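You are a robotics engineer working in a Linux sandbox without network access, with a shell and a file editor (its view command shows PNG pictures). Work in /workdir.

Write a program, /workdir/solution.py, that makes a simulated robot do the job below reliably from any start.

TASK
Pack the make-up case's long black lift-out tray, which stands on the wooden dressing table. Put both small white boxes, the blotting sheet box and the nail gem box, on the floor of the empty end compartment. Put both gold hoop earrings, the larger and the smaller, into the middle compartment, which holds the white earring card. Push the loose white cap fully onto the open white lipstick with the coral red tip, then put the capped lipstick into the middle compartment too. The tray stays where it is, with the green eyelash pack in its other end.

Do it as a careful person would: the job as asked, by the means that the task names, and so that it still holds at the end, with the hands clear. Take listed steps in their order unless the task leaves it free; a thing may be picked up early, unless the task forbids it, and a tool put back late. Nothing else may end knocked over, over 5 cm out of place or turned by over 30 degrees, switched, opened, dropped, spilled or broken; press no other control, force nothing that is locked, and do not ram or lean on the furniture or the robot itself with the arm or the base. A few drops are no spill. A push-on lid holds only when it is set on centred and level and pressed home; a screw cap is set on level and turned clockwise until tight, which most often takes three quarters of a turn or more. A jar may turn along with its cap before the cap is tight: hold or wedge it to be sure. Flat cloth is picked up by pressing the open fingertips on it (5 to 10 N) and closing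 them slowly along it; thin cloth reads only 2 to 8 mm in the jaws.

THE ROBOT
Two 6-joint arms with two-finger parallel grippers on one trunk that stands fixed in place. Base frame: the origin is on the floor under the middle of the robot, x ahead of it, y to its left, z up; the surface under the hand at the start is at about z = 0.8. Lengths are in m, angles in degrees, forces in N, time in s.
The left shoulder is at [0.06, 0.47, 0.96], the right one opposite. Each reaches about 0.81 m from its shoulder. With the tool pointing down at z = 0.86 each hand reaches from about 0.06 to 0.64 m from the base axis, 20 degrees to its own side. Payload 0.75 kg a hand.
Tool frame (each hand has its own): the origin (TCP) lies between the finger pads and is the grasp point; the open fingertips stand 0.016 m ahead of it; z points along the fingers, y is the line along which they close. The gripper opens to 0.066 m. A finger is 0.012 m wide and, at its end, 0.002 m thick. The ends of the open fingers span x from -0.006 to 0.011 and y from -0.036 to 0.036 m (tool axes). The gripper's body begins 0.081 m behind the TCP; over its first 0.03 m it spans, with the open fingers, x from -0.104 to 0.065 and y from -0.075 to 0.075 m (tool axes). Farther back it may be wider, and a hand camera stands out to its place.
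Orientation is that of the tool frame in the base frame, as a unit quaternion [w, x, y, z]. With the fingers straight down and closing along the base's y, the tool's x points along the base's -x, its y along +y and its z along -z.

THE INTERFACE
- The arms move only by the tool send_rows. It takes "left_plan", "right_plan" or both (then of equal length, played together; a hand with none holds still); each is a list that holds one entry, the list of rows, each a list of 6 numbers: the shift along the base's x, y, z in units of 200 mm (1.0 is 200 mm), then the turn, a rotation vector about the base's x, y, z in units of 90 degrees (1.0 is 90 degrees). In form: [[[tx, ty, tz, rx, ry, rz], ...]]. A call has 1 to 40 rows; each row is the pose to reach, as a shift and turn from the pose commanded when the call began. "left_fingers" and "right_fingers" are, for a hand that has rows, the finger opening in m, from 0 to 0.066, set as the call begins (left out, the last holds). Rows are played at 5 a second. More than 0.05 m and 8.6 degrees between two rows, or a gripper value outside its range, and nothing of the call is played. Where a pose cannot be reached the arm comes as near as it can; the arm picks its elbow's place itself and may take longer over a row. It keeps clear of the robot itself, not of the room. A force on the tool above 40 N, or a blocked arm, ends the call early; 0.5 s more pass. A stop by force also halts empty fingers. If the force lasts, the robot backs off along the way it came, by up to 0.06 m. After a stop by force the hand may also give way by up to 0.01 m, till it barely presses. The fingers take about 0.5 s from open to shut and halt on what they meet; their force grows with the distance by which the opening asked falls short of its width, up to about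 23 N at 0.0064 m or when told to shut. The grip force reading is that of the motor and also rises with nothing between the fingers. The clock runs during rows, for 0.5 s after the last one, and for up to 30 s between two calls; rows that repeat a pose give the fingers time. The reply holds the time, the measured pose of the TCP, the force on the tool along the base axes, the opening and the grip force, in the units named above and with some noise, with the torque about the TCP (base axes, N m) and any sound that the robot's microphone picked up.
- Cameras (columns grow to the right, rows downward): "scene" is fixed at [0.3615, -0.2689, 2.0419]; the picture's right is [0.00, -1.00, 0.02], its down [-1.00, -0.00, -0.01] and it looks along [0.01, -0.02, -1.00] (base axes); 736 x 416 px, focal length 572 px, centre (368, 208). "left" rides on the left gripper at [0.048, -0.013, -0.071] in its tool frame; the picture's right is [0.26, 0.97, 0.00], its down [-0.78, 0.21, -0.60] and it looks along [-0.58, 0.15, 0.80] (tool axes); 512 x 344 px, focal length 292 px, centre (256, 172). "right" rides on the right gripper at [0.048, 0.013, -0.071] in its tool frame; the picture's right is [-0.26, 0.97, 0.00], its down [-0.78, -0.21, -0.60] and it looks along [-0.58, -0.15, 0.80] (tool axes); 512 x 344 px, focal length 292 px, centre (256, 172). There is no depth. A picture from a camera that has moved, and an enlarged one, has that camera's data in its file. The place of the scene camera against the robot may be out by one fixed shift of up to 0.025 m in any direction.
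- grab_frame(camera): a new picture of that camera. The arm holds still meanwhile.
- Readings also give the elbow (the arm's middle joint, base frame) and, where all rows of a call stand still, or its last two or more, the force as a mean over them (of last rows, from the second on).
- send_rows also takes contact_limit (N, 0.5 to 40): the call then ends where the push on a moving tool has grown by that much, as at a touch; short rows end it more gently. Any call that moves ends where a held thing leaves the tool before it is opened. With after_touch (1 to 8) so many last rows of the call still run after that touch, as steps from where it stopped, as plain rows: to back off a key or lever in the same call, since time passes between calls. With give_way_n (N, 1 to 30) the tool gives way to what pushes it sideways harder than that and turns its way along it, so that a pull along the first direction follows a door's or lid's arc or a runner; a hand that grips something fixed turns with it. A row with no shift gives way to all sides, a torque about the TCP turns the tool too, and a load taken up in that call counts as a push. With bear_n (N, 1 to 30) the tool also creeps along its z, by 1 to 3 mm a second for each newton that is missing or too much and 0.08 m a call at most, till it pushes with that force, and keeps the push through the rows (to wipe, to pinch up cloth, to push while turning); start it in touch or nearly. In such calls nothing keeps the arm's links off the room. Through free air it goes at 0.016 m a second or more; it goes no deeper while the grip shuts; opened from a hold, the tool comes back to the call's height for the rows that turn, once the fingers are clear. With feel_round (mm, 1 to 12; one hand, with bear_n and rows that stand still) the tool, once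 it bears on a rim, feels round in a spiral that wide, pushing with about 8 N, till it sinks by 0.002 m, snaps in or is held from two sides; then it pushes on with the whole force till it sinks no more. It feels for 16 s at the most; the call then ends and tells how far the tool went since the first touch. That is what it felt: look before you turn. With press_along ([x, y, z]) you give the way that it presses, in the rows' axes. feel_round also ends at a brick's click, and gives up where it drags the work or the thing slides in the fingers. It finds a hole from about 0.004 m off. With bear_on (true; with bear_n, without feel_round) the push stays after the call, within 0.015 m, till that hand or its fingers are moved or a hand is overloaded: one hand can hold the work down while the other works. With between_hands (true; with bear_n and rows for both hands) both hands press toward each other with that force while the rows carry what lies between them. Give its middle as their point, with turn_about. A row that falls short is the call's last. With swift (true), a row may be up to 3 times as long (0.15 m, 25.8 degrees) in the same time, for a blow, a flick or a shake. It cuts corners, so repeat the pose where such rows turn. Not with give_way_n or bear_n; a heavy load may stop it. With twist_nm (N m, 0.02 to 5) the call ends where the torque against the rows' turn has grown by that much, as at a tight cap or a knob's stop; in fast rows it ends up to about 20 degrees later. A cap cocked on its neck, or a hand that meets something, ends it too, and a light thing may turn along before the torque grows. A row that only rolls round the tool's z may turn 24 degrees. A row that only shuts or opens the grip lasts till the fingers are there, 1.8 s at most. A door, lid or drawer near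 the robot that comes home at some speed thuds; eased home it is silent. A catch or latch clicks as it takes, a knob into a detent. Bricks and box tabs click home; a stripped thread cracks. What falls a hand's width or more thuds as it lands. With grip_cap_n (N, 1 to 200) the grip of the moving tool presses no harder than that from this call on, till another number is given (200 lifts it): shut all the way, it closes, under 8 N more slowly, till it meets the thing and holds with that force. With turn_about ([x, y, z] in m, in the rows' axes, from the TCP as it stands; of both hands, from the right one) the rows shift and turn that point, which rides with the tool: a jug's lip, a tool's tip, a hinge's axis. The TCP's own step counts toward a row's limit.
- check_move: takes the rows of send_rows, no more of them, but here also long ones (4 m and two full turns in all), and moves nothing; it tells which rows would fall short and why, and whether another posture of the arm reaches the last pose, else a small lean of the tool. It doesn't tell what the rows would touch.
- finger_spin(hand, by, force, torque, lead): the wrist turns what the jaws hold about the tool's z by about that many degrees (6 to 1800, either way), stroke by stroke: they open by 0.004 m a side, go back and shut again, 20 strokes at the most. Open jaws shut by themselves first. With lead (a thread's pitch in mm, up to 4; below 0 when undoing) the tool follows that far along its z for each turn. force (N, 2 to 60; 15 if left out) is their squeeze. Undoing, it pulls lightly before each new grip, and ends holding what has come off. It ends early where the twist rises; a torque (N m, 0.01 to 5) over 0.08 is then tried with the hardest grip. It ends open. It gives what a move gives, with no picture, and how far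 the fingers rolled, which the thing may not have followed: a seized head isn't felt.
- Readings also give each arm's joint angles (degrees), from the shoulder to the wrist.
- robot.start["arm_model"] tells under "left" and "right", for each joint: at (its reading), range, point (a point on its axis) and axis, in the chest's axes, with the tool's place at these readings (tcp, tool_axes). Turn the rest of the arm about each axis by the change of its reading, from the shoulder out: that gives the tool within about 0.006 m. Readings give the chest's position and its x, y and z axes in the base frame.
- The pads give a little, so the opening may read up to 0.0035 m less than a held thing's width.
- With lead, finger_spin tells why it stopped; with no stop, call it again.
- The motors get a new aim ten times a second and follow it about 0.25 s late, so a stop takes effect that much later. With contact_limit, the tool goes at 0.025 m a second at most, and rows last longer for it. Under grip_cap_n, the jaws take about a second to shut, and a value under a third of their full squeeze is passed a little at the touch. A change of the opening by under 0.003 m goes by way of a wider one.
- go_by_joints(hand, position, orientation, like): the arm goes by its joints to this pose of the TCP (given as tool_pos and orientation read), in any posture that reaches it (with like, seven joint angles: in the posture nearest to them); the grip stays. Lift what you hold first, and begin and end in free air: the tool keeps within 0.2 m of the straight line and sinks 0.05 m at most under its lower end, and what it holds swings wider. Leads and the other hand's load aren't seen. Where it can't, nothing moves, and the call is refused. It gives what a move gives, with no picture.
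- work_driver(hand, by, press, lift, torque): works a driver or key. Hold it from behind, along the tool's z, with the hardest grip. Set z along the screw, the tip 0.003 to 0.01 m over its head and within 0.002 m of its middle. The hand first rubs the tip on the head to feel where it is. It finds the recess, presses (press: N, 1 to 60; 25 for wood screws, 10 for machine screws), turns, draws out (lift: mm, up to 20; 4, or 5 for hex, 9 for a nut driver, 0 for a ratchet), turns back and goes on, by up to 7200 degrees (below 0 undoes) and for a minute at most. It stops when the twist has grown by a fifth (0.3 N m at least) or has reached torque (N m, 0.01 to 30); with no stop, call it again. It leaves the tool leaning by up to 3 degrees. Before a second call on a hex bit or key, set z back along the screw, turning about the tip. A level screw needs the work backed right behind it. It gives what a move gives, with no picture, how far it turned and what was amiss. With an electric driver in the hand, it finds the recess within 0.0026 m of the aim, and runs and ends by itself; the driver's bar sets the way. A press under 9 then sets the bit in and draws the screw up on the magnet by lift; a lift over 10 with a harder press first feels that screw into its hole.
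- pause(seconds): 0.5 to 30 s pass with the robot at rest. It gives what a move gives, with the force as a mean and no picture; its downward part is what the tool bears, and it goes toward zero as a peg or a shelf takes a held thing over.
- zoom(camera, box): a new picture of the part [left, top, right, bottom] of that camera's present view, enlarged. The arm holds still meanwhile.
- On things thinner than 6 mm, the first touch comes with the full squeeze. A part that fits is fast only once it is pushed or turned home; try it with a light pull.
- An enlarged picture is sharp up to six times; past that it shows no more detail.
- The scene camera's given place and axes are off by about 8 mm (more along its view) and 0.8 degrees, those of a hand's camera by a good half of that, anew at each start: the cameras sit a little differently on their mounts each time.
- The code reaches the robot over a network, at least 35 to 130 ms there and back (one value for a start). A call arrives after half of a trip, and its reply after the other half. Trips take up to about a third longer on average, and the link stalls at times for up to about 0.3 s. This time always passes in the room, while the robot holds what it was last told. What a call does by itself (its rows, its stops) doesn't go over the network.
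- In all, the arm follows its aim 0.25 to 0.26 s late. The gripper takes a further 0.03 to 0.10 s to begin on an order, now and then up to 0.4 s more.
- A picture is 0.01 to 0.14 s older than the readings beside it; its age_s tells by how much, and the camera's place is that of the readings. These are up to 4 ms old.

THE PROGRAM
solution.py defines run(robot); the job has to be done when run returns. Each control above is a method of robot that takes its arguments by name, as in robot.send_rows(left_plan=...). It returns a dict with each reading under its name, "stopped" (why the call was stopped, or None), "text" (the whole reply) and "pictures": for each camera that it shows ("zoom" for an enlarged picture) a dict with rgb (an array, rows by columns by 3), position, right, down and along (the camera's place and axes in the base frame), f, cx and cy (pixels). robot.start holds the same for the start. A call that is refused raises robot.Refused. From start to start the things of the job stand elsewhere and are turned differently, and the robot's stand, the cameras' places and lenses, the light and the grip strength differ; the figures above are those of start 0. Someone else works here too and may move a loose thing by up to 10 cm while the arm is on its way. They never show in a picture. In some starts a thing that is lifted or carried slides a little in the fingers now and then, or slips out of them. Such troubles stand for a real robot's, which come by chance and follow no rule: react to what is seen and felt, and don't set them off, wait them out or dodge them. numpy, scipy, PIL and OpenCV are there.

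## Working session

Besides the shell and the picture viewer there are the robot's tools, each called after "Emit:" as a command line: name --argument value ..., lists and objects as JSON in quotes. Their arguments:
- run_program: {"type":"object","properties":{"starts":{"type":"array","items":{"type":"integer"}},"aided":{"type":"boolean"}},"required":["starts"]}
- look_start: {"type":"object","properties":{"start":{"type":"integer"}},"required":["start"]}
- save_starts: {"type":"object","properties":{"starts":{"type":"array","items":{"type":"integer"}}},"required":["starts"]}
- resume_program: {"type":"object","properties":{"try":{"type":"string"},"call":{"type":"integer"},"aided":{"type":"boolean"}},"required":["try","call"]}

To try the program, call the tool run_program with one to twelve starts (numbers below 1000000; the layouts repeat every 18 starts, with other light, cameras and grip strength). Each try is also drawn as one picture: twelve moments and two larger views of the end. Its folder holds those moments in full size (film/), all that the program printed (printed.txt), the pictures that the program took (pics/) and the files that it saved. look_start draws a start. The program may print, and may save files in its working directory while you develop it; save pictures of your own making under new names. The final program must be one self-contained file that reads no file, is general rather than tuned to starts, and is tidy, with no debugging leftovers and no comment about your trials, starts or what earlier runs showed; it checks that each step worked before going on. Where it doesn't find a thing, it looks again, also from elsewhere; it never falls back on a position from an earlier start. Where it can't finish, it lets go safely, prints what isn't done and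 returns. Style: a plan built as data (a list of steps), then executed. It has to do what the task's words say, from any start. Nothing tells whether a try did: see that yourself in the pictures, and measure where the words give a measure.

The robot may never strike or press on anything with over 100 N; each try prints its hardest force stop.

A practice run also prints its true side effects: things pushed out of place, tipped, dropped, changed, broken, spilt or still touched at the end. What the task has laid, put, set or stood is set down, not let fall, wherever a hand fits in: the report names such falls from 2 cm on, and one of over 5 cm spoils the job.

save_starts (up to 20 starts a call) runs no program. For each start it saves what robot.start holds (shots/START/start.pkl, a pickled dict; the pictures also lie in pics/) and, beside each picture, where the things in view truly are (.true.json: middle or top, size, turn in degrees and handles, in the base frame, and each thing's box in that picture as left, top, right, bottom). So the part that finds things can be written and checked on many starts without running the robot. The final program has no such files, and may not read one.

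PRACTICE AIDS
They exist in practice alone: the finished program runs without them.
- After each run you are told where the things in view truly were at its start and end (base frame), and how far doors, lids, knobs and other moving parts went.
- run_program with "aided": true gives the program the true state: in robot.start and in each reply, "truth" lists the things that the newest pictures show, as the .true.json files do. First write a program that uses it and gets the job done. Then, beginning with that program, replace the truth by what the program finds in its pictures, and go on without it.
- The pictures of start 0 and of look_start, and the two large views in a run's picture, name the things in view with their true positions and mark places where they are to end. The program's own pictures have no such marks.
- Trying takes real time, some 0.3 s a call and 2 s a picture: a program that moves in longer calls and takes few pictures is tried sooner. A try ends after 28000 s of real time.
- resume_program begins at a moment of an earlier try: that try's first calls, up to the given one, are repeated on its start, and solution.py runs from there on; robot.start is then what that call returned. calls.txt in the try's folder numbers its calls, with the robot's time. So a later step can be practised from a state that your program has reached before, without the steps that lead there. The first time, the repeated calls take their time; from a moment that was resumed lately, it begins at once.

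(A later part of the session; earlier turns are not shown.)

```bash
cd /workdir/runs; cat /tmp/sim_j.txt | cut -c1-200 | grep -v ' OK ' ; grep -c OK /tmp/sim_j.txt; for s in 22 34 36 39 40; do echo "=== $s"; grep -n -E "pick_up .*hoop|choose .*hoop|fingers 0 |hold .*hoop|STOP|SOUND|lower|PRINT" 018_start$s/debug.txt | awk '/choose.*hoop/{p=1} /choose cap/{p=0} p' | cut -c1-170; done
```

```text
36
=== 22
221:[171 254]   choose first hoop ('right', 'lean 0', array([10.73, 35.77, 94.11,  0.  , 50.12, -4.27]))
222:[171 254] pick_up first hoop 
226:[179 264]     lower [0.2 0.6 2. ] [ 0.2 -0.3  0.1] z 799.0 F [4.3, 1.9, 11.9]
227:[180 265]     fingers 0 -> 0.0024 28.1 z 799.1
228:[181 267]   hold first hoop 0.0024 err [ 1.   2.3 -0.3] tyaw 180.0 yaw 15.1 tilt 0 vs 0
229:[182 270] STOP stopped in row 11 (right hand): the held thing left the tool; the commanded pose is now the measured one
230:[182 270] SOUND heard: thud
232:[182 270] PRINT While trying to put the first hoop into the middle compartment: stopped in row 11 (right hand): the held thing left the tool; the commanded pose is no
265:[199 299]   choose first hoop ('right', 'lean 0', array([ 28.59,  19.61, 121.13,  -0.  ,  39.26,  58.59]))
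266:[199 299] pick_up first hoop 
271:[208 312]     lower [0.7 1.4 2.4] [ 0.5 -0.2 -0.3] z 799.4 F [-1.7, -1.0, 9.0]
272:[209 313]     fingers 0 -> 0.0024 27.6 z 799.4
273:[210 315]   hold first hoop 0.0024 err [-1.1  2.1 -0. ] tyaw -166.0 yaw -30.8 tilt 1 vs 2
274:[211 320] STOP stopped in row 20 (right hand): the held thing left the tool; the commanded pose is now the measured one
275:[211 320] SOUND heard: thud
277:[211 320] PRINT While trying to put the first hoop into the middle compartment: stopped in row 20 (right hand): the held thing left the tool; the commanded pose is no
314:[225 340]   choose second hoop ('left', 'lean 25', array([ -34.05,   64.29,   44.38,  -20.11,   53.67, -129.58]))
315:[225 340] pick_up second hoop 
319:[234 354]     lower [0.6 0.4 3. ] [-0.2 -0.2 -0. ] z 802.1 F [6.5, -4.1, 8.9]
320:[235 355]     fingers 0 -> 0.0024 27.6 z 802.4
321:[236 357]   hold second hoop 0.0024 err [-1.9 -0.1 -1.1] tyaw -151.0 yaw 104.9 tilt 0 vs 0
322:[237 360]   hold second hoop 0.0024 err [-1.  -1.4  0. ] tyaw -157.0 yaw 98.7 tilt 1 vs 0
324:[244 369]     lower [-0.4 -0.1  0.7] [-0.3  0.5  0.1] z 810.1 F [2.2, -4.3, 6.8]
325:[244 369]   hold second hoop 0.0024 err [-1.8 -1.7 -0.9] tyaw -157.0 yaw 98.8 tilt 0 vs 1
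346:[264 395]     lower [ 0.2  0.4 -1.3] [ 0.1 -0.2  0.2] z 822.7 F [3.4, 1.2, 7.5]
347:[265 397]     fingers 0 -> 0.02 28.0 z 822.4
352:[272 406]     lower [-1.   1.   0.7] [-0.4  0.  -0.1] z 898.4 F [2.1, 1.3, 8.6]
356:[283 418]     lower [0.1 0.6 1.6] [ 0.1 -0.1  0.3] z 849.9 F [1.2, 0.8, 11.0]
357:[284 422] SOUND heard: snap
369:[296 436]     lower [ 0.  -0.4 -0.2] [ 0.3 -0.4 -0.1] z 851.1 F [3.7, 6.1, 9.8]
424:[320 475] PRINT The tray is packed.
=== 34
226:[196 279]   choose first hoop ('right', 'lean 0', array([ 23.17,  21.51, 118.21,  -0.  ,  40.28,  23.17]))
227:[196 279] pick_up first hoop 
232:[205 291]     lower [0.7 1.8 2.5] [ 0.1 -0.4  0.1] z 799.5 F [-1.2, -1.6, 6.5]
233:[206 292]     fingers 0 -> 0.0027 23.9 z 799.7
234:[207 294]   hold first hoop 0.0027 err [-6.7 -3.  -1.2] tyaw -76.0 yaw -0.0 tilt 2 vs 2
235:[208 297]   hold first hoop 0.0027 err [-3.1 -3.5 -0.9] tyaw -15.0 yaw 60.7 tilt 0 vs 0
236:[209 298] STOP stopped in row 4 (right hand): the held thing left the tool; the commanded pose is now the measured one
238:[215 306]     lower [-1.2 -0.   0.2] [-0.1  0.1  0. ] z 806.9 F [2.4, 5.4, 9.6]
239:[215 306]   hold first hoop 0.0 err [-5.9 -3.1  2.9] tyaw -14.0 yaw 60.9 tilt 0 vs 0
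241:[215 306] PRINT While trying to put the first hoop into the middle compartment: the first hoop isn't in the hand.
278:[228 325]   choose second hoop ('left', 'lean 5', array([-30.6 ,  42.85,  81.39,   0.07,  50.77,  -0.65]))
279:[228 325] pick_up second hoop 
284:[237 336]     lower [ 1.5 -1.8  3.7] [-0.4 -0.6 -0.1] z 801.1 F [-6.7, 4.9, -0.4]
285:[238 337]     fingers 0 -> 0.0027 23.9 z 801.0
286:[239 339]   hold second hoop 0.0027 err [-2.1 -3.2  0. ] tyaw 166.0 yaw -29.9 tilt 1 vs 1
287:[240 342]   hold second hoop 0.0027 err [-6.1 -1.2 -0.9] tyaw 167.0 yaw -29.1 tilt 0 vs 0
289:[251 355]     lower [ 0.2 -0.   0. ] [-0.  -0.1  0.1] z 808.0 F [2.0, -5.3, 7.3]
290:[251 355]   hold second hoop 0.0027 err [-5.9 -2.1 -1.3] tyaw 167.0 yaw -29.0 tilt 0 vs 0
311:[270 379]     lower [ 0.4  0.1 -0.7] [ 0.3 -0.3  0.1] z 823.3 F [2.9, 1.8, 6.7]
312:[271 380]     fingers 0 -> 0.0201 24.3 z 823.1
317:[278 391]     lower [ 0.4 -0.1 -0.7] [-0.1 -0.2  0.1] z 897.9 F [1.9, 1.3, 7.7]
322:[284 398]     lower [ 9.6  1.9 20.8] [ 0.2 -3.   1.3] z 870.0 F [-3.7, -2.7, 2.4]
323:[284 398] PRINT While trying to push the cap onto the lipstick: the cap doesn't go down over the lipstick.
325:[294 414]     lower [ 0.8 -0.   0.3] [-0.1  0.1  0.2] z 823.4 F [1.7, 3.6, 10.3]
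373:[320 444]     lower [ 0.3 -0.6 -0.2] [-0.3 -0.3  0. ] z 823.8 F [2.6, 1.9, 6.9]
374:[321 445]     fingers 0 -> 0.0201 23.6 z 823.0
379:[328 456]     lower [ 1.1 -1.9  0. ] [-0.3 -0.3  0.1] z 898.7 F [3.9, 1.0, 7.0]
383:[337 467]     lower [ 0.1 -0.4  1. ] [-0.1 -0.1  0.3] z 850.2 F [-2.8, -3.4, 6.9]
384:[338 470] SOUND heard: snap
396:[351 487]     lower [-0.1  0.7  0.2] [-0.  -0.   0.1] z 852.4 F [3.5, 3.9, 7.8]
451:[371 512] PRINT The tray is packed.
=== 36
173:[132 211]   choose first hoop ('right', 'lean 0', array([-30.49,  45.8 ,  75.87,  -0.  ,  58.32,  29.51]))
174:[132 211] pick_up first hoop 
178:[140 221]     lower [ 0.  -0.7  2.6] [-0.3  0.1 -0.1] z 799.6 F [7.4, -4.7, 12.0]
179:[141 222]     fingers 0 -> 0.0037 32.6 z 799.6
180:[142 224]   hold first hoop 0.0037 err [-2.1 -3.2 -1.1] tyaw 174.0 yaw -60.2 tilt 1 vs 0
181:[143 227]   hold first hoop 0.0037 err [ 0.1 -2.  -0.3] tyaw -106.0 yaw 20.0 tilt 0 vs 1
183:[150 236]     lower [-0.2  1.1 -0.4] [-0.2 -0.2 -0.3] z 806.2 F [3.0, -0.1, 7.4]
184:[150 236]   hold first hoop 0.0037 err [-0.2 -0.9 -0.6] tyaw -106.0 yaw 20.0 tilt 1 vs 0
201:[157 245]   choose second hoop ('right', 'lean 15', array([  26.  ,   63.26,   43.91,  -11.1 ,   61.84, -134.69]))
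202:[157 245] pick_up second hoop 
206:[166 259]     lower [1.2 0.4 2.7] [ 0.1 -0.4 -0.2] z 801.0 F [-26.0, -11.9, 4.5]
207:[167 260]     fingers 0 -> 0.0024 32.8 z 801.2
208:[168 262] STOP stopped in row 8 (right hand): the held thing left the tool; the commanded pose is now the measured one
211:[168 262] PRINT While trying to put the second hoop into the middle compartment: stopped in row 8 (right hand): the held thing left the tool; the commanded pose is no
248:[180 280]   choose second hoop ('right', 'lean 15', array([  26.12,   63.82,   42.83,  -11.08,   62.39, -134.68]))
249:[180 280] pick_up second hoop 
253:[189 294]     lower [-0.2 -0.6  2.4] [-0.1 -0.   0. ] z 800.7 F [8.9, 3.9, 10.8]
254:[190 295]     fingers 0 -> 0.0024 32.8 z 800.7
255:[191 298]   hold second hoop 0.0024 err [-1.8 -2.3 -0.8] tyaw 30.0 yaw 165.1 tilt 1 vs 1
256:[192 300] STOP stopped in row 8 (right hand): the held thing left the tool; the commanded pose is now the measured one
257:[192 300] SOUND heard: thud
259:[192 300] PRINT While trying to put the second hoop into the middle compartment: stopped in row 8 (right hand): the held thing left the tool; the commanded pose is no
296:[204 321]   choose second hoop ('right', 'lean 0', array([31.52, 50.06, 67.9 , -0.  , 62.04,  1.52]))
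297:[204 321] pick_up second hoop 
301:[212 331]     lower [-0.4  0.1  3.3] [ 0.2 -0.   0. ] z 800.3 F [1.7, 0.8, 11.2]
302:[213 332]     fingers 0 -> 0.0041 33.1 z 800.2
303:[214 334]   hold second hoop 0.0037 err [-0.  -0.5 -1.6] tyaw 35.0 yaw 29.8 tilt 1 vs 0
304:[215 336]   hold second hoop 0.0037 err [-0.3  0.3 -0.9] tyaw 26.0 yaw 21.0 tilt 0 vs 0
306:[222 344]     lower [-0.9  1.7 -0.1] [0.  0.  0.1] z 807.1 F [2.6, -0.2, 7.2]
307:[222 344]   hold second hoop 0.0037 err [-1.1  0.4 -1.4] tyaw 26.0 yaw 20.5 tilt 0 vs 0
328:[240 366]     lower [-0.5  0.  -1.4] [ 0.1 -0.1  0. ] z 822.6 F [2.4, -1.5, 6.8]
329:[241 367]     fingers 0 -> 0.0201 33.3 z 822.2
334:[248 376]     lower [-0.4 -1.2 -0.5] [-0.2  0.   0.3] z 896.8 F [3.3, -1.8, 6.7]
338:[259 389]     lower [ 0.3 -0.3  1.2] [-0.2 -0.3 -0.2] z 849.3 F [5.0, -3.7, 11.6]
339:[260 393] SOUND heard: snap
351:[278 414]     lower [0.2 0.3 0.5] [-0.3  0.2  0.7] z 851.6 F [2.7, -1.3, 6.5]
406:[298 441] PRINT The tray is packed.
=== 39
174:[140 226]   choose first hoop ('left', 'lean 0', array([-17.98,  60.74,  47.49,   0.  ,  71.77, -17.98]))
175:[140 226] pick_up first hoop 
178:[144 231] TROUBLE in pick_up the first hoop isn't seen where it was
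180:[144 231] PRINT While trying to put the first hoop into the middle compartment: the first hoop isn't seen where it was.
211:[157 251]   choose first hoop ('left', 'lean 20', array([ -18.18,   63.8 ,   43.97,  -10.9 ,   54.73, -148.25]))
212:[157 251] pick_up first hoop 
216:[166 265]     lower [0.7 0.2 2.9] [-0.1 -0.1  0. ] z 801.6 F [6.3, -2.3, 9.2]
217:[167 266]     fingers 0 -> 0.0022 33.2 z 801.6
218:[168 268]   hold first hoop 0.0022 err [-0.2  6.9 -0.5] tyaw -91.0 yaw 135.8 tilt 1 vs 1
219:[169 274] STOP stopped in row 26 (left hand): the held thing left the tool; the commanded pose is now the measured one
220:[169 274] SOUND heard: thud
222:[169 274] PRINT While trying to put the first hoop into the middle compartment: stopped in row 26 (left hand): the held thing left the tool; the commanded pose is now
260:[185 298]   choose second hoop ('right', 'lean 25', array([23.96, 57.96, 56.37,  3.9 , 40.86, -8.43]))
261:[185 298] pick_up second hoop 
265:[193 308]     lower [0.3 0.1 4.7] [ 0.  -0.3  0.1] z 803.8 F [-4.9, -1.4, 10.1]
266:[194 309]     fingers 0 -> 0.0025 33.0 z 803.8
267:[195 311]   hold second hoop 0.0025 err [ 6.1  9.2 -1.6] tyaw 15.0 yaw 30.4 tilt 0 vs 1
268:[196 316]   hold second hoop 0.0025 err [ 2.9  7.  -3.2] tyaw 59.0 yaw 75.2 tilt 180 vs 1
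270:[205 327]     lower [-0.2  0.1 -0.4] [-0.1  0.3 -0.2] z 810.3 F [2.7, 4.3, 5.9]
271:[205 327]   hold second hoop 0.0025 err [ 3.   5.6 -2.9] tyaw 59.0 yaw 75.1 tilt 180 vs 0
292:[225 354]     lower [ 1.7 -0.4 -0. ] [-0.  -0.2  0.1] z 824.0 F [2.0, 2.3, 6.1]
293:[226 355]     fingers 0 -> 0.0198 33.4 z 823.6
298:[233 364]     lower [-0.7  1.   0.4] [0.1 0.1 0.4] z 897.4 F [1.9, 0.7, 6.9]
302:[240 373] SOUND heard: snap
303:[240 373]     lower [0.3 0.4 3. ] [ 0.1 -0.3  0.3] z 850.7 F [-1.2, -0.9, 12.5]
314:[246 381] PRINT While trying to put the capped lipstick into the middle compartment: the hand can't bring the lipstick to its place.
316:[255 392]     lower [ 0.2 -0.6  2. ] [ 0.1 -0.3 -0.2] z 850.7 F [2.1, 1.7, 8.0]
370:[282 424]     lower [-0.5 -0.1  0.1] [ 0.  -0.  -0.1] z 836.1 F [3.2, 1.3, 7.3]
371:[283 426]     fingers 0 -> 0.0201 32.7 z 835.0
375:[296 446]     lower [-0.6  0.3  0.5] [0.  0.  0.3] z 837.5 F [2.3, 3.7, 6.5]
430:[318 477] PRINT The tray is packed.
=== 40
184:[150 225]   choose first hoop ('left', 'lean 25', array([ -34.21,   63.59,   45.79,  -20.24,   52.94, -129.45]))
185:[150 225] pick_up first hoop 
189:[159 240]     lower [-0.6 -1.7  2.2] [ 0.  -0.4  0. ] z 801.4 F [9.3, -4.4, 8.9]
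190:[160 241]     fingers 0 -> 0.0029 31.4 z 801.6
191:[161 243]   hold first hoop 0.0024 err [-3.9 -1.4  0.2] tyaw -151.0 yaw 105.0 tilt 4 vs 0
192:[162 247]   hold first hoop 0.0024 err [-4.3 -0.5  0.5] tyaw -157.0 yaw 98.7 tilt 4 vs 0
194:[169 256]     lower [-1.4  0.5  1.3] [-0.   0.2 -0.2] z 809.9 F [2.0, -3.5, 5.6]
195:[169 256]   hold first hoop 0.0024 err [-4.  -1.3  0.9] tyaw -157.0 yaw 98.7 tilt 4 vs 0
212:[178 273]   choose second hoop ('right', 'lean 0', array([11.05, 35.66, 94.36,  0.  , 49.98, -3.95]))
213:[178 273] pick_up second hoop 
217:[186 283]     lower [ 1.6 -2.2  2.7] [-0.4 -0.2  0.3] z 799.7 F [-1.6, -0.8, 9.1]
218:[187 284]     fingers 0 -> 0.0024 31.1 z 799.8
219:[188 286]   hold second hoop 0.0024 err [-1.1  4.1 -0.9] tyaw 180.0 yaw 15.2 tilt 1 vs 0
220:[189 288] STOP stopped in row 6 (right hand): the held thing left the tool; the commanded pose is now the measured one
221:[189 288] SOUND heard: thud
223:[189 288] PRINT While trying to put the second hoop into the middle compartment: stopped in row 6 (right hand): the held thing left the tool; the commanded pose is no
261:[205 314]   choose second hoop ('right', 'lean 0', array([ 20.26,  25.42, 111.94,  -0.  ,  42.64,  20.26]))
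262:[205 314] pick_up second hoop 
267:[214 328]     lower [ 0.8 -0.9  3.2] [-0.3 -0.3  0.2] z 800.2 F [6.6, 1.7, 8.0]
268:[215 329]     fingers 0 -> 0.0024 31.1 z 800.0
269:[216 331]   hold second hoop 0.0024 err [-2.1  3.9 -1.1] tyaw -166.0 yaw -0.6 tilt 2 vs 1
270:[217 334]   hold second hoop 0.0024 err [-6.5  3.8 -1.8] tyaw -112.0 yaw 53.7 tilt 1 vs 0
272:[227 347]     lower [-1.4 -1.2 -0.8] [-0.6  0.5  0.2] z 806.1 F [-1.5, -1.8, 4.3]
273:[227 347]   hold second hoop 0.0024 err [-6.   3.2 -2.2] tyaw -112.0 yaw 54.0 tilt 0 vs 1
294:[245 367]     lower [ 0.4 -0.2 -0.3] [ 0.   0.2 -0. ] z 823.7 F [2.6, 2.7, 6.9]
295:[246 369]     fingers 0 -> 0.0198 31.0 z 822.5
300:[253 379]     lower [-0.4 -1.  -0.8] [-0.  -0.1  0.1] z 896.6 F [1.6, 2.5, 8.2]
304:[264 392]     lower [0.2 1.2 1.5] [ 0.4 -0.3 -0.1] z 849.2 F [4.9, 2.5, 12.8]
305:[265 396] SOUND heard: snap
317:[280 414]     lower [0.5 0.7 0.2] [ 0.1  0.  -0.1] z 850.9 F [3.5, 7.7, 9.3]
372:[303 449] PRINT The tray is packed.
```

```bash
cd /workdir/runs; grep -v "obs .* earring card OK" 018_start33/debug.txt | cut -c1-200 | head -70
```

```text
[0 0] find_tray
[0 0] survey
[9 8]   obs scene tray OK 1.00/1.00 moved [-1.4  1.   6.9] at [327.9  70.9 800. ] err [ 8.9 31.9 -0.8] tyaw -103.0 yaw -103.0
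[9 8] calibrate left
[11 14]   sightings earring card left []
[13 19]   sightings earring card left []
[15 22]   sightings earring card left []
[17 24]   sightings earring card left []
[19 28]   sightings earring card left []
[22 37]   sightings earring card left []
[24 39]   sightings earring card left []
[26 43]   sightings earring card left []
[28 46]   sightings earring card left []
[30 48]   sightings earring card left []
[32 51]   sightings earring card left []
[34 53]   sightings earring card left []
[34 53] TROUBLE in calibrate the left arm can't be calibrated
[34 53] calibrate right
[37 59]   sightings earring card right []
[40 67]   sightings earring card right [('1.00/0.67', 356.0, 32.0, 809.0)]
[42 70]   obs right earring card NO 0.54/0.36 moved [0. 0. 0.] at [354.6  29.3 803. ] err [ 8.6 -3.7  0.5] tyaw -89.0 yaw 90.0
[56 81]   fingers right True 0.98 [6.  1.4 5.4]
[56 81]   obs right tray OK 0.91/0.51 moved [34.9  9.9  0. ] at [317.3  41.2 800. ] err [-1.7  2.2 -0.8] tyaw -103.0 yaw -103.7
[56 81]   obs right tray OK 1.00/0.37 moved [-2.6  0.7 -0. ] at [318.1  43.6 800. ] err [-0.9  4.6 -0.8] tyaw -103.0 yaw -103.7
[56 81]   obs right tray OK 1.00/0.34 moved [ 0.5  0.2 -0.3] at [318.3  43.2 800. ] err [-0.7  4.2 -0.8] tyaw -103.0 yaw -103.6
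[56 81]   obs right tray OK 0.99/0.36 moved [ 1.2  0.4 -0.1] at [317.   41.8 800. ] err [-2.   2.8 -0.8] tyaw -103.0 yaw -103.6
[56 81]   obs right tray NO 0.95/0.32 moved [-0.  0. -0.] at [317.   41.8 800. ] err [-2.   2.8 -0.8] tyaw -103.0 yaw -103.6
[56 81]   obs right tray OK 0.98/0.43 moved [0.2 0.1 0. ] at [316.9  41.8 800. ] err [-2.1  2.8 -0.8] tyaw -103.0 yaw -103.6
[56 81]   obs right tray OK 0.98/0.44 moved [ 0.4  0.2 -0. ] at [316.4  41.2 800. ] err [-2.6  2.2 -0.8] tyaw -103.0 yaw -103.6
[56 81]   obs right tray NO 1.00/0.27 moved [0. 0. 0.] at [316.4  41.2 800. ] err [-2.6  2.2 -0.8] tyaw -103.0 yaw -103.6
[56 81]   obs right tray OK 0.98/0.43 moved [0.1 0.1 0. ] at [316.3  41.4 800. ] err [-2.7  2.4 -0.8] tyaw -103.0 yaw -103.6
[56 81]   obs right tray OK 0.99/0.40 moved [ 0.2  0.1 -0. ] at [315.9  41.  800. ] err [-3.1  2.  -0.8] tyaw -103.0 yaw -103.6
[56 81] search first box
[56 81]   sightings first box scene [('0.99/1.00', 416.0, 298.0, 803.0), ('0.89/1.00', 255.0, 332.0, 798.0), ('0.67/1.00', 250.0, -76.0, 798.0)]
[56 81]   sightings first box scene [('0.62/1.00', 250.0, -76.0, 799.0), ('0.40/0.94', 275.0, -72.0, 806.0)]
[56 81]   sightings first box scene [('0.98/1.00', 416.0, 299.0, 802.0), ('0.81/1.00', 300.0, -85.0, 834.0), ('0.62/1.00', 250.0, -76.0, 794.0)]
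[56 81]   sightings first box scene [('0.87/1.00', 329.0, -83.0, 738.0), ('0.66/1.00', 250.0, -76.0, 797.0), ('0.57/1.00', 318.0, -106.0, 772.0)]
[58 90]   sightings first box right [('0.57/0.89', 310.0, -84.0, 806.0)]
[61 97]   sightings first box right [('0.31/0.79', 274.0, -64.0, 802.0)]
[63 102]   sightings first box right [('0.28/0.47', 509.0, -249.0, 800.0), ('0.19/0.86', 539.0, -360.0, 799.0), ('0.16/1.00', 548.0, -316.0, 800.0)]
[65 107]   sightings first box right [('0.31/1.00', 301.0, -75.0, 803.0)]
[67 113]   sightings first box right [('0.43/0.48', 734.0, -249.0, 800.0), ('0.11/0.97', 646.0, -336.0, 802.0), ('0.01/0.70', 701.0, -280.0, 800.0)]
[69 118]   sightings first box right [('0.54/0.89', 332.0, -91.0, 798.0), ('0.39/0.97', 308.0, -81.0, 806.0)]
[71 122]   sightings first box right [('0.45/0.92', 291.0, 144.0, 806.0), ('0.39/0.74', 359.0, 128.0, 802.0), ('0.30/1.00', 324.0, 147.0, 800.0)]
[73 127]   sightings first box right [('0.66/0.39', 382.0, 132.0, 799.0), ('0.30/0.35', 362.0, 140.0, 800.0), ('0.11/0.75', 455.0, 175.0, 798.0)]
[75 130]   sightings first box right [('0.77/0.31', 337.0, -67.0, 800.0), ('0.16/0.63', 414.0, -38.0, 801.0), ('0.10/0.69', 400.0, -93.0, 800.0)]
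[77 132]   sightings first box right [('0.64/0.39', 300.0, -80.0, 801.0), ('0.77/0.26', 270.0, -80.0, 800.0), ('0.43/0.33', 320.0, -98.0, 800.0)]
[79 137]   sightings first box right [('0.24/0.96', 230.0, -220.0, 801.0), ('0.22/0.63', 240.0, -294.0, 801.0), ('0.20/0.87', 242.0, -252.0, 801.0)]
[81 140]   sightings first box right [('0.37/1.00', 127.0, -783.0, 809.0), ('0.31/1.00', 259.0, -870.0, 801.0), ('0.26/1.00', 220.0, -771.0, 801.0)]
[83 143]   sightings first box right [('0.36/0.65', 237.0, -417.0, 800.0), ('0.29/0.53', 238.0, -392.0, 800.0), ('0.17/0.44', 241.0, -362.0, 800.0)]
[85 147]   sightings first box right [('0.43/0.49', 515.0, -260.0, 800.0), ('0.37/0.25', 511.0, -228.0, 800.0), ('0.13/0.97', 530.0, -351.0, 800.0)]
[87 150]   sightings first box right [('0.40/0.90', 351.0, -949.0, 800.0), ('0.24/0.88', 302.0, -953.0, 801.0), ('0.22/1.00', 363.0, -768.0, 801.0)]
[89 154]   sightings first box right [('0.40/1.00', 455.0, -335.0, 803.0), ('0.40/1.00', 453.0, -376.0, 803.0), ('0.38/1.00', 454.0, -356.0, 803.0)]
[91 157]   sightings first box right [('0.39/0.77', 169.0, -372.0, 800.0), ('0.23/1.00', 253.0, -281.0, 800.0), ('0.16/1.00', 300.0, -304.0, 800.0)]
[93 160]   sightings first box right [('0.25/0.92', 466.0, -545.0, 800.0), ('0.18/1.00', 436.0, -533.0, 800.0), ('0.14/0.83', 498.0, -533.0, 800.0)]
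[93 160] TROUBLE in search the first box can't be found
[93 160] search second box
[93 160]   sightings second box scene [('0.99/1.00', 416.0, 298.0, 803.0), ('0.89/1.00', 255.0, 332.0, 798.0), ('0.67/1.00', 250.0, -76.0, 798.0)]
[93 160]   sightings second box scene [('0.62/1.00', 250.0, -76.0, 799.0), ('0.40/0.94', 275.0, -72.0, 806.0)]
[93 160]   sightings second box scene [('0.98/1.00', 416.0, 299.0, 802.0), ('0.81/1.00', 300.0, -85.0, 834.0), ('0.62/1.00', 250.0, -76.0, 794.0)]
[93 160]   sightings second box scene [('0.87/1.00', 329.0, -83.0, 738.0), ('0.66/1.00', 250.0, -76.0, 797.0), ('0.57/1.00', 318.0, -106.0, 772.0)]
[95 168]   sightings second box right [('0.34/0.84', 309.0, -85.0, 802.0)]
[98 175]   sightings second box right [('0.51/0.81', 284.0, -67.0, 808.0), ('0.24/0.59', 262.0, -55.0, 800.0)]
[100 180]   sightings second box right [('0.31/0.74', 646.0, -295.0, 801.0), ('0.29/1.00', 556.0, -337.0, 799.0), ('0.25/0.92', 580.0, -295.0, 802.0)]
[102 187]   sightings second box right [('0.60/0.43', 352.0, 133.0, 804.0)]
[104 192]   sightings second box right [('0.31/1.00', 815.0, -338.0, 801.0), ('0.27/1.00', 817.0, -313.0, 800.0), ('0.37/0.35', 596.0, -239.0, 800.0)]
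[106 196]   sightings second box right [('0.57/1.00', 302.0, -82.0, 802.0), ('0.34/0.54', 299.0, -104.0, 800.0), ('0.34/0.69', 392.0, -73.0, 803.0)]
[108 198]   sightings second box right [('0.54/0.75', 293.0, 145.0, 803.0), ('0.26/0.78', 343.0, 136.0, 806.0), ('0.25/0.88', 298.0, 43.0, 800.0)]
[110 201]   sightings second box right [('0.39/0.40', 308.0, -79.0, 799.0), ('0.20/0.42', 330.0, -67.0, 797.0)]
[112 204]   sightings second box right [('0.34/0.86', 334.0, -81.0, 796.0), ('0.28/0.92', 311.0, -72.0, 806.0), ('0.25/0.82', 312.0, -98.0, 801.0)]
```

```bash
cd /workdir/runs; for s in 20 22 24 29 31 32 34 36 39 40 41; do echo "=== $s"; grep -E " hold | held |left the tool" 018_start$s/debug.txt | grep -v -E "TROUBLE|PRINT" | sed -e 's/tyaw.*yaw [-0-9.]*//' -e 's/stopped in//' -e 's/the held thing.*/LOST/' | awk '{$1=$1};1' | cut -c1-110 | grep -v "hold.*hoop" ; done
```

```text
=== 20
[86 163] hold first box 0.0483 err [ 6. -3.8 -0.4] tilt 1 vs 1
[87 166] hold first box 0.0483 err [ 4.6 -4.4 -0. ] tilt 0 vs 0
[94 174] hold first box 0.0483 err [ 4.6 -3.7 -0.2] tilt 0 vs 0
[132 224] hold second box 0.0483 err [ 4.9 -4.6 -0.4] tilt 0 vs 0
[134 231] hold second box 0.0483 err [ 3.8 -3.7 3.7] tilt 2 vs 0
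[141 240] hold second box 0.0483 err [ 4.7 -2.3 3. ] tilt 0 vs 0
[216 351] hold cap 0.0199 err [ 2.3 -2.7 -0.4] tilt 0 vs 0
[218 355] hold cap 0.0199 err [ 0.7 -3.5 -0.1] tilt 1 vs 1
[219 355] held cap 0.82/0.57 slid [-1. 0. 1.5] [-0.3 -0. 0. ] open 0.0199 | nominal err [ 0.7 -3.5 -0.1] tilt 
[222 361] hold cap 0.0199 err [ 1.5 -4.4 -1.1] tilt 0 vs 0
[223 361] held cap 0.82/0.56 slid [ 0.3 -0. -0.3] [0.2 0.1 0. ] open 0.0199 | nominal err [ 1.5 -4.4 -0.1] til
[271 427] hold cap 0.0199 err [ 1.4 -3. -0.2] tilt 1 vs 1
[273 431] hold cap 0.0199 err [ 0.5 -3.7 1.6] tilt 1 vs 1
[274 431] held cap 0.84/0.57 slid [-0.9 0. 3. ] [-0.4 0.2 -0. ] open 0.0199 | nominal err [ 0.5 -3.7 1.6] tilt
[277 437] hold cap 0.0199 err [ 0.5 -4.4 -1. ] tilt 1 vs 1
[278 437] held cap 0.76/0.58 slid [ 0.3 -0.1 -0.3] [0.4 0.2 0. ] open 0.0199 | nominal err [ 0.5 -4.4 -1. ] ti
[295 462] hold lipstick 0.0199 err [ 2.6 -4.2 0.6] tilt 2 vs 0
[302 471] hold lipstick 0.0199 err [ 3.9 -4.5 0.9] tilt 1 vs 0
=== 22
[78 131] hold first box 0.0484 err [-2.1 2.4 0.2] tilt 0 vs 0
[79 134] hold first box 0.0484 err [-2.7 2.6 -0.4] tilt 1 vs 1
[86 143] hold first box 0.0484 err [-2.3 2.6 0.3] tilt 0 vs 0
[154 231] hold second box 0.0484 err [-4.3 3.2 0.3] tilt 1 vs 1
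[155 233] hold second box 0.0484 err [-3.3 3. 0.2] tilt 0 vs 0
[163 243] hold second box 0.0484 err [-3.5 3. -0.2] tilt 0 vs 0
[182 270] STOP row 11 (right hand): LOST
[211 320] STOP row 20 (right hand): LOST
[266 399] hold cap 0.02 err [-1.3 3.3 0.1] tilt 1 vs 0
[268 400] hold cap 0.02 err [-1.8 2.1 0.2] tilt 0 vs 0
[269 400] held cap 1.00/0.55 slid [0.1 0.1 0.3] [-0.3 -0.9 -0. ] open 0.02 | nominal err [-1.8 2.1 0.2] tilt 0
[272 406] hold cap 0.02 err [-2. 2.4 -0. ] tilt 1 vs 0
[273 406] held cap 1.00/0.57 slid [-0. -0. 0.] [-0.1 0. -0. ] open 0.02 | nominal err [-2. 2.4 -0. ] tilt 1 vs
[290 428] hold lipstick 0.0198 err [-4.5 3.3 2.5] tilt 1 vs 1
[296 436] hold lipstick 0.0198 err [-4.7 3.6 2.4] tilt 1 vs 1
=== 24
[75 131] hold first box 0.0482 err [3.6 1.8 0.1] tilt 0 vs 0
[76 133] hold first box 0.0482 err [2.9 2.6 0. ] tilt 0 vs 0
[86 145] hold first box 0.0482 err [ 2.9 1.9 -0.3] tilt 0 vs 0
[105 170] hold first box 0.0484 err [ 3. 1.6 -0.7] tilt 0 vs 0
[106 171] hold first box 0.0484 err [ 3.4 1.7 -0.5] tilt 1 vs 0
[114 181] hold first box 0.0484 err [ 2.6 1.5 -0.5] tilt 0 vs 0
[152 228] hold second box 0.0482 err [2.1 1.9 0.1] tilt 1 vs 1
[153 232] hold second box 0.0482 err [ 2.4 2.4 -0.3] tilt 1 vs 1
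[165 247] hold second box 0.0482 err [1.9 1.9 0.1] tilt 1 vs 0
[182 270] hold second box 0.0482 err [ 3.5 2.5 -1.4] tilt 0 vs 1
[183 271] hold second box 0.0482 err [2.9 2.9 0. ] tilt 1 vs 0
[190 280] hold second box 0.0482 err [ 2.5 1.8 -0.8] tilt 0 vs 0
[262 376] hold cap 0.02 err [ 4.2 2.3 -0.2] tilt 0 vs 0
[265 382] hold cap 0.02 err [3.1 0.7 0.2] tilt 0 vs 0
[266 382] held cap 0.91/0.54 slid [-0.1 -0. 0.7] [-0.2 -0.1 -0. ] open 0.02 | nominal err [3.1 0.7 0.2] tilt 0
[269 387] hold cap 0.02 err [ 2.9 1.4 -1.3] tilt 0 vs 0
[270 387] held cap 0.91/0.54 slid [-0.2 -0.1 0.4] [-0.1 0.4 0. ] open 0.02 | nominal err [ 2.9 1.4 -1.3] tilt 
[288 416] hold lipstick 0.02 err [3. 2.9 0.6] tilt 1 vs 1
[296 427] hold lipstick 0.02 err [3.5 2.9 0.8] tilt 1 vs 1
=== 29
[71 117] hold first box 0.0483 err [-0.9 -0.9 -0.3] tilt 0 vs 0
[72 121] hold first box 0.0483 err [-2.2 -0.7 -0.2] tilt 0 vs 0
[79 130] hold first box 0.0483 err [-3.3 -0.3 -0.5] tilt 0 vs 0
[116 178] hold second box 0.0483 err [-1.5 -1.2 -0.3] tilt 0 vs 0
[117 180] hold second box 0.0483 err [-2.9 -0.5 4.6] tilt 1 vs 0
[124 189] hold second box 0.0483 err [-2.7 -0.8 4.8] tilt 0 vs 1
[195 288] hold cap 0.0198 err [-2.5 0.5 -0.1] tilt 1 vs 1
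[197 290] hold cap 0.0198 err [-1.4 -0.2 -0.3] tilt 1 vs 0
[198 290] held cap 0.89/0.55 slid [ 0.1 -0.2 1.7] [ 0.1 -0.4 0. ] open 0.0198 | nominal err [-2.4 -0.2 -0.3] t
[201 296] hold cap 0.0198 err [-1.9 0. -1.4] tilt 0 vs 0
[202 296] held cap 1.00/0.55 slid [ 0.1 0. -0.2] [-0.3 0.1 0. ] open 0.0198 | nominal err [-0.9 -1. -1.4] tilt
[219 320] hold lipstick 0.0198 err [-2.9 -0.1 2.5] tilt 1 vs 0
[226 329] hold lipstick 0.0198 err [-2.2 0. 1.9] tilt 1 vs 0
=== 31
[85 137] hold first box 0.0485 err [ 2.8 -0.5 -0.6] tilt 0 vs 0
[86 140] hold first box 0.0483 err [ 1.9 -1.1 -1.5] tilt 0 vs 1
[93 148] hold first box 0.0483 err [ 1. -0.3 -0.9] tilt 0 vs 0
[147 220] hold second box 0.0485 err [ 1.7 -0.4 -0. ] tilt 0 vs 0
[148 224] hold second box 0.0485 err [ 1.3 -0.6 -0.2] tilt 1 vs 1
[155 232] hold second box 0.0485 err [ 0.8 -0.4 0.1] tilt 0 vs 0
[229 339] hold cap 0.0199 err [-3.2 1. -0.3] tilt 0 vs 0
[231 340] hold cap 0.0199 err [-3.9 0.8 0.1] tilt 1 vs 0
[232 340] held cap 0.97/0.55 slid [ 0.2 -0.2 -0.2] [ 0.3 -0.6 0. ] open 0.0199 | nominal err [-3.9 0.8 0.1] ti
[235 346] hold cap 0.0199 err [-4.1 0.3 0.6] tilt 1 vs 0
[236 346] held cap 1.00/0.53 slid [-0. 0. 0.] [-0.1 0.3 0. ] open 0.0199 | nominal err [-4.1 0.3 0.6] tilt 1 v
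[249 366] hold lipstick 0.0199 err [-1.4 0.5 1.6] tilt 1 vs 1
[256 374] hold lipstick 0.0199 err [-0.1 -0.4 1.4] tilt 0 vs 0
=== 32
[75 132] hold first box 0.0485 err [-4.1 0.6 -0.8] tilt 0 vs 0
[76 136] hold first box 0.0485 err [-3.6 0.4 -1.3] tilt 0 vs 1
[83 144] hold first box 0.0485 err [-3.4 0.5 -1.2] tilt 0 vs 0
[137 215] hold second box 0.0485 err [-2.6 -0.9 -0.1] tilt 0 vs 0
[138 219] hold second box 0.0485 err [-3.1 0.5 -0.2] tilt 1 vs 1
[150 234] hold second box 0.0485 err [-3.2 1.5 -0.4] tilt 0 vs 1
[224 345] hold cap 0.0201 err [-4.8 -0.2 -0.1] tilt 1 vs 1
[226 347] hold cap 0.0201 err [-5.5 0. 0.1] tilt 0 vs 0
[227 347] held cap 0.80/0.53 slid [-0.4 -0. 1. ] [ 0. -0.1 0. ] open 0.0201 | nominal err [-5.5 0. 0.1] tilt 0
[230 352] hold cap 0.0201 err [-4.5 -0.7 -1.6] tilt 0 vs 0
[231 352] held cap 0.88/0.55 slid [-0.2 -0.1 0.4] [ 0. 0.4 -0.1] open 0.0201 | nominal err [-4.5 -0.7 -1.6] ti
[248 380] hold lipstick 0.0201 err [-2.9 0.8 1.8] tilt 2 vs 1
[255 389] hold lipstick 0.0201 err [-3.7 1.1 1.6] tilt 1 vs 0
=== 34
[80 128] hold first box 0.0483 err [-1. -3.5 1.1] tilt 1 vs 1
[81 131] hold first box 0.0483 err [-7.8 -2.7 -0. ] tilt 0 vs 0
[88 139] hold first box 0.0483 err [-7.3 -2.9 3.8] tilt 0 vs 0
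[107 163] hold first box 0.0483 err [-3. -1.6 -0.9] tilt 1 vs 0
[108 164] hold first box 0.0483 err [-4.3 -2.6 -1.6] tilt 1 vs 0
[116 174] hold first box 0.0483 err [-4.3 -1.8 -0.9] tilt 1 vs 0
[154 226] hold second box 0.0483 err [-0.1 -3.8 0.7] tilt 0 vs 0
[155 228] hold second box 0.0483 err [-3.5 -2. 6.9] tilt 2 vs 0
[163 238] hold second box 0.0483 err [-3.2 -2.4 6.1] tilt 0 vs 1
[180 259] hold second box 0.0483 err [-3.3 -2.6 -0.9] tilt 0 vs 0
[181 261] hold second box 0.0483 err [-4.1 -1.8 -0.4] tilt 0 vs 0
[189 270] hold second box 0.0483 err [-5.1 -1.7 -1.3] tilt 0 vs 0
[209 298] STOP row 4 (right hand): LOST
[272 382] hold cap 0.0201 err [-5.2 -2.1 -0.1] tilt 0 vs 0
[274 386] hold cap 0.0201 err [-4.5 -4.3 -0.3] tilt 1 vs 1
[275 386] held cap 1.00/0.53 slid [-0.3 0.2 0.4] [ 0.1 -0.3 0.1] open 0.0201 | nominal err [-4.5 -4.3 -0.3] ti
[278 391] hold cap 0.0201 err [-5. -4. -1.4] tilt 1 vs 0
[279 391] held cap 0.94/0.53 slid [-0.2 -0.1 0.1] [-0.2 0.3 -0.1] open 0.0201 | nominal err [-5. -4. -1.4] til
[322 447] hold cap 0.0201 err [-4.8 -2.4 -0.1] tilt 0 vs 1
[324 451] hold cap 0.0201 err [-4.7 -3.3 -0.1] tilt 1 vs 1
[325 451] held cap 1.00/0.52 slid [-0.5 0.2 0.6] [-0.3 -0.3 -0.1] open 0.0201 | nominal err [-4.7 -3.3 -0.1] t
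[328 456] hold cap 0.0201 err [-5.4 -4.5 -1.7] tilt 1 vs 0
[329 456] held cap 0.86/0.51 slid [-0.1 -0. -0. ] [-0.3 0.3 -0. ] open 0.0201 | nominal err [-5.4 -4.5 -1.7] t
[344 479] hold lipstick 0.0201 err [-3.2 -2.9 1.8] tilt 2 vs 1
[351 487] hold lipstick 0.0201 err [-3.2 -2.6 2.8] tilt 1 vs 0
=== 36
[55 110] hold first box 0.0483 err [ 1.2 -3. -0.2] tilt 0 vs 0
[56 115] hold first box 0.0483 err [-1.7 -3.4 -0.8] tilt 1 vs 1
[63 123] hold first box 0.0483 err [-2.8 -3.7 -0.5] tilt 1 vs 0
[117 190] hold second box 0.0483 err [ 1.6 -3.2 -0.1] tilt 0 vs 0
[118 193] hold second box 0.0483 err [-1.5 -3. -1.6] tilt 1 vs 0
[125 201] hold second box 0.0483 err [-2.2 -3.2 -1.6] tilt 0 vs 0
[168 262] STOP row 8 (right hand): LOST
[192 300] STOP row 8 (right hand): LOST
[242 370] hold cap 0.0201 err [-1. -1. -0.3] tilt 0 vs 0
[244 371] hold cap 0.0201 err [-1.4 -0.7 -0.2] tilt 0 vs 0
[245 371] held cap 0.92/0.53 slid [ 0. -0.1 0. ] [ 0.4 -0.2 -0. ] open 0.0201 | nominal err [-1.4 -0.7 -0.2] t
[248 376] hold cap 0.0201 err [-1. -1.6 -0.2] tilt 0 vs 0
[249 376] held cap 1.00/0.53 slid [-0.2 -0. 0.4] [0.1 0.3 0. ] open 0.0201 | nominal err [-1. -1.6 -0.2] tilt 
[266 400] hold lipstick 0.0201 err [-0.4 -1.1 2.4] tilt 0 vs 0
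[278 414] hold lipstick 0.0201 err [-0.9 -1.2 2. ] tilt 0 vs 0
=== 39
[75 134] hold first box 0.0484 err [ 0.4 4.8 -0.4] tilt 1 vs 0
[76 138] hold first box 0.0484 err [ 7.4 4.4 -1.4] tilt 1 vs 1
[86 151] hold first box 0.0484 err [ 7.6 4.8 -0.9] tilt 1 vs 0
[125 203] hold second box 0.0484 err [-0.7 4.6 0.8] tilt 0 vs 0
[126 206] hold second box 0.0484 err [4.1 1.6 4.4] tilt 2 vs 0
[133 216] hold second box 0.0484 err [4.1 2.3 4.5] tilt 0 vs 0
[169 274] STOP row 26 (left hand): LOST
[227 357] hold cap 0.0198 err [4.9 4.4 0. ] tilt 1 vs 0
[229 358] hold cap 0.0198 err [5. 5.2 0. ] tilt 1 vs 0
[230 358] held cap 1.00/0.55 slid [ 0.5 -0.1 -1.6] [ 0.1 -0.3 -0. ] open 0.0198 | nominal err [5. 6.2 0. ] til
[233 364] hold cap 0.0198 err [4.5 4.8 1.7] tilt 1 vs 0
[234 364] held cap 1.00/0.55 slid [-0.1 -0.1 0.1] [-0.1 0.2 -0.1] open 0.0198 | nominal err [4.5 4.8 1.7] tilt
[284 428] hold lipstick 0.0201 err [3.8 5.4 2.5] tilt 0 vs 0
[285 430] hold lipstick 0.0201 err [ 4.1 6.8 -0.3] tilt 0 vs 0
[296 446] hold lipstick 0.0201 err [3.6 5.5 0. ] tilt 0 vs 0
=== 40
[90 147] hold first box 0.0483 err [-5. 2.6 0.3] tilt 0 vs 0
[91 149] hold first box 0.0483 err [-5.5 2.8 -0.9] tilt 0 vs 0
[98 158] hold first box 0.0483 err [-5. 2.4 -0.6] tilt 0 vs 0
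[135 205] hold second box 0.0483 err [-6.2 3.7 0.1] tilt 0 vs 0
[136 208] hold second box 0.0483 err [-4.9 4.3 3.7] tilt 2 vs 1
[143 217] hold second box 0.0483 err [-5.9 3.9 3.6] tilt 0 vs 0
[189 288] STOP row 6 (right hand): LOST
[247 371] hold cap 0.0198 err [-2.9 2.6 0.6] tilt 0 vs 1
[249 373] hold cap 0.0198 err [-3.4 2.6 0. ] tilt 1 vs 1
[250 373] held cap 1.00/0.54 slid [ 0.1 -0. -0.1] [ 0. -0.8 -0.1] open 0.0198 | nominal err [-3.4 2.6 0. ] til
[253 379] hold cap 0.0198 err [-3.7 2. -0.5] tilt 1 vs 0
[254 379] held cap 0.98/0.54 slid [ 0. 0. -0.3] [ 0. 0.2 -0. ] open 0.0198 | nominal err [-3.7 2. 0.5] tilt 1 
[271 403] hold lipstick 0.0198 err [-6.9 4.2 3.1] tilt 1 vs 0
[280 414] hold lipstick 0.0198 err [-6.8 3.6 2.7] tilt 0 vs 0
=== 41
[79 138] hold first box 0.0484 err [ 4. -3.8 0.4] tilt 0 vs 0
[80 140] hold first box 0.0484 err [ 1. -4.1 -0.9] tilt 0 vs 0
[87 148] hold first box 0.0484 err [ 1.2 -3.4 -0.9] tilt 0 vs 0
[124 195] hold second box 0.0484 err [ 1.6 -2.4 0.1] tilt 0 vs 0
[125 196] hold second box 0.0484 err [ 1. -1.8 0.1] tilt 0 vs 0
[132 205] hold second box 0.0484 err [ 0.5 -2. 0.1] tilt 0 vs 0
[223 339] hold cap 0.02 err [-2.4 0. -0.6] tilt 1 vs 1
[225 341] hold cap 0.02 err [-2.5 -0.7 -0.3] tilt 0 vs 0
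[226 341] held cap 1.00/0.52 slid [ 0.4 -0.1 1.3] [ 0.1 -0.4 0.1] open 0.02 | nominal err [-2.5 -0.7 -0.3] til
[229 346] hold cap 0.02 err [-3. -1. -1.9] tilt 1 vs 0
[230 346] held cap 1.00/0.52 slid [-0.1 -0. 0.2] [-0.2 0.3 -0. ] open 0.02 | nominal err [-3. -1. -1.9] tilt 1
[243 365] hold lipstick 0.02 err [-0.7 0.4 1. ] tilt 0 vs 1
[250 374] hold lipstick 0.02 err [-0.7 -0.5 1.2] tilt 0 vs 0
```

```bash
cd /workdir/runs; sed -n 305,325p 018_start34/debug.txt | cut -c1-220; echo; grep -n -B14 "doesn't go down" 018_start20/debug.txt | cut -c1-220 | head -40
```

```text
[261 368]   obs right cap OK 0.97/1.00 moved [0. 0. 0.] at [ 264.2 -302.2  800. ] err [-5.8 -2.2  0.3] tyaw -90.0 yaw 0.0
[261 368]   choose cap ('right', 'lean 15', array([ 43.11,  20.91, 114.61,  -5.03,  58.96, -13.74]))
[261 368] pick_up cap 
[263 371]   obs right cap OK 0.96/1.00 moved [-0.1 -0.3 -0. ] at [ 264.3 -302.2  800. ] err [-5.7 -2.2  0.3] tyaw -90.0 yaw 0.0
[265 373]   obs right cap OK 0.94/1.00 moved [-0.1 -0.  -0. ] at [ 264.2 -302.2  800. ] err [-5.8 -2.2  0.3] tyaw -90.0 yaw 0.0
[266 374]     fingers 0.045 -> 0.0449 0.0 z 863.9
[270 379]     lower [ 0.4  0.1 -0.7] [ 0.3 -0.3  0.1] z 823.3 F [2.9, 1.8, 6.7]
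[271 380]     fingers 0 -> 0.0201 24.3 z 823.1
[272 382]   hold cap 0.0201 err [-5.2 -2.1 -0.1] tyaw -90.0 yaw 59.8 tilt 0 vs 0
[274 386]   obs right lipstick OK 1.05/1.00 moved [-0.1  0.1  0. ] at [ 395.6 -247.9  800. ] err [-5.4 -3.9  0.5] tyaw 24.0 yaw 0.0
[274 386]   hold cap 0.0201 err [-4.5 -4.3 -0.3] tyaw 30.0 yaw 180.0 tilt 1 vs 1
[275 386]   held cap 1.00/0.53 slid [-0.3  0.2  0.4] [ 0.1 -0.3  0.1] open 0.0201 | nominal err [-4.5 -4.3 -0.3] tyaw 30.0 yaw 180.0 tilt 1 vs 1
[278 391]     lower [ 0.4 -0.1 -0.7] [-0.1 -0.2  0.1] z 897.9 F [1.9, 1.3, 7.7]
[278 391]   hold cap 0.0201 err [-5.  -4.  -1.4] tyaw 30.0 yaw -179.9 tilt 1 vs 0
[279 391]   held cap 0.94/0.53 slid [-0.2 -0.1  0.1] [-0.2  0.3 -0.1] open 0.0201 | nominal err [-5.  -4.  -1.4] tyaw 30.0 yaw -179.9 tilt 1 vs 0
[279 391]     settle [ 0.2 -0.  -0.8] [-0.2 -0.5  0.1] z 897.9 F [1.9, 1.3, 7.7]
[284 398]     ease -16.3 F [-3.7, -2.7, 2.4]
[284 398]     lower [ 9.6  1.9 20.8] [ 0.2 -3.   1.3] z 870.0 F [-3.7, -2.7, 2.4]
[284 398] PRINT While trying to push the cap onto the lipstick: the cap doesn't go down over the lipstick.
[284 398] recover
[294 414]     lower [ 0.8 -0.   0.3] [-0.1  0.1  0.2] z 823.4 F [1.7, 3.6, 10.3]

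238-[207 339]   obs right cap OK 0.97/1.00 moved [-0.1  0.   0. ] at [ 272.5 -202.7  800. ] err [ 2.5 -2.7  0.3] tyaw -90.0 yaw -0.0
239-[209 341]   obs right cap OK 0.98/1.00 moved [ 0.1 -0.3  0. ] at [ 272.5 -202.9  800. ] err [ 2.5 -2.9  0.3] tyaw -90.0 yaw -0.0
240-[210 342]     fingers 0.045 -> 0.0445 0.0 z 863.2
241-[214 347]     lower [ 0.5  0.4 -0. ] [-0.1 -0.  -0. ] z 824.0 F [1.4, 0.6, 5.8]
242-[215 349]     fingers 0 -> 0.0199 27.0 z 823.3
243-[216 351]   hold cap 0.0199 err [ 2.3 -2.7 -0.4] tyaw -90.0 yaw 44.6 tilt 0 vs 0
244-[218 355]   obs right lipstick OK 0.70/1.00 moved [-0.1 -0.8  0. ] at [ 457.2 -240.1  800. ] err [ 0.2 -4.1  0.5] tyaw -107.0 yaw -0.0
245-[218 355]   hold cap 0.0199 err [ 0.7 -3.5 -0.1] tyaw 154.0 yaw -74.7 tilt 1 vs 1
246-[219 355]   held cap 0.82/0.57 slid [-1.   0.   1.5] [-0.3 -0.   0. ] open 0.0199 | nominal err [ 0.7 -3.5 -0.1] tyaw 154.0 yaw -74.7 tilt 1 vs 1
247-[222 361]     lower [0.3 0.7 3.6] [ 0.2 -0.3 -0.1] z 903.5 F [-2.9, -0.9, 3.9]
248-[222 361]   hold cap 0.0199 err [ 1.5 -4.4 -1.1] tyaw 153.0 yaw -75.1 tilt 0 vs 0
249-[223 361]   held cap 0.82/0.56 slid [ 0.3 -0.  -0.3] [0.2 0.1 0. ] open 0.0199 | nominal err [ 1.5 -4.4 -0.1] tyaw 153.0 yaw -75.1 tilt 0 vs 0
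250-[228 368]     settle [-0.5 -1.3  1.9] [-0.1 -0.1 -0. ] z 901.6 F [3.4, 1.3, -7.3]
251-[232 373]     lower [ 3.7  1.2 19.3] [ 0.6 -0.8 -0.4] z 869.4 F [4.8, 1.7, 13.9]
252:[232 373] PRINT While trying to push the cap onto the lipstick: the cap doesn't go down over the lipstick.
```

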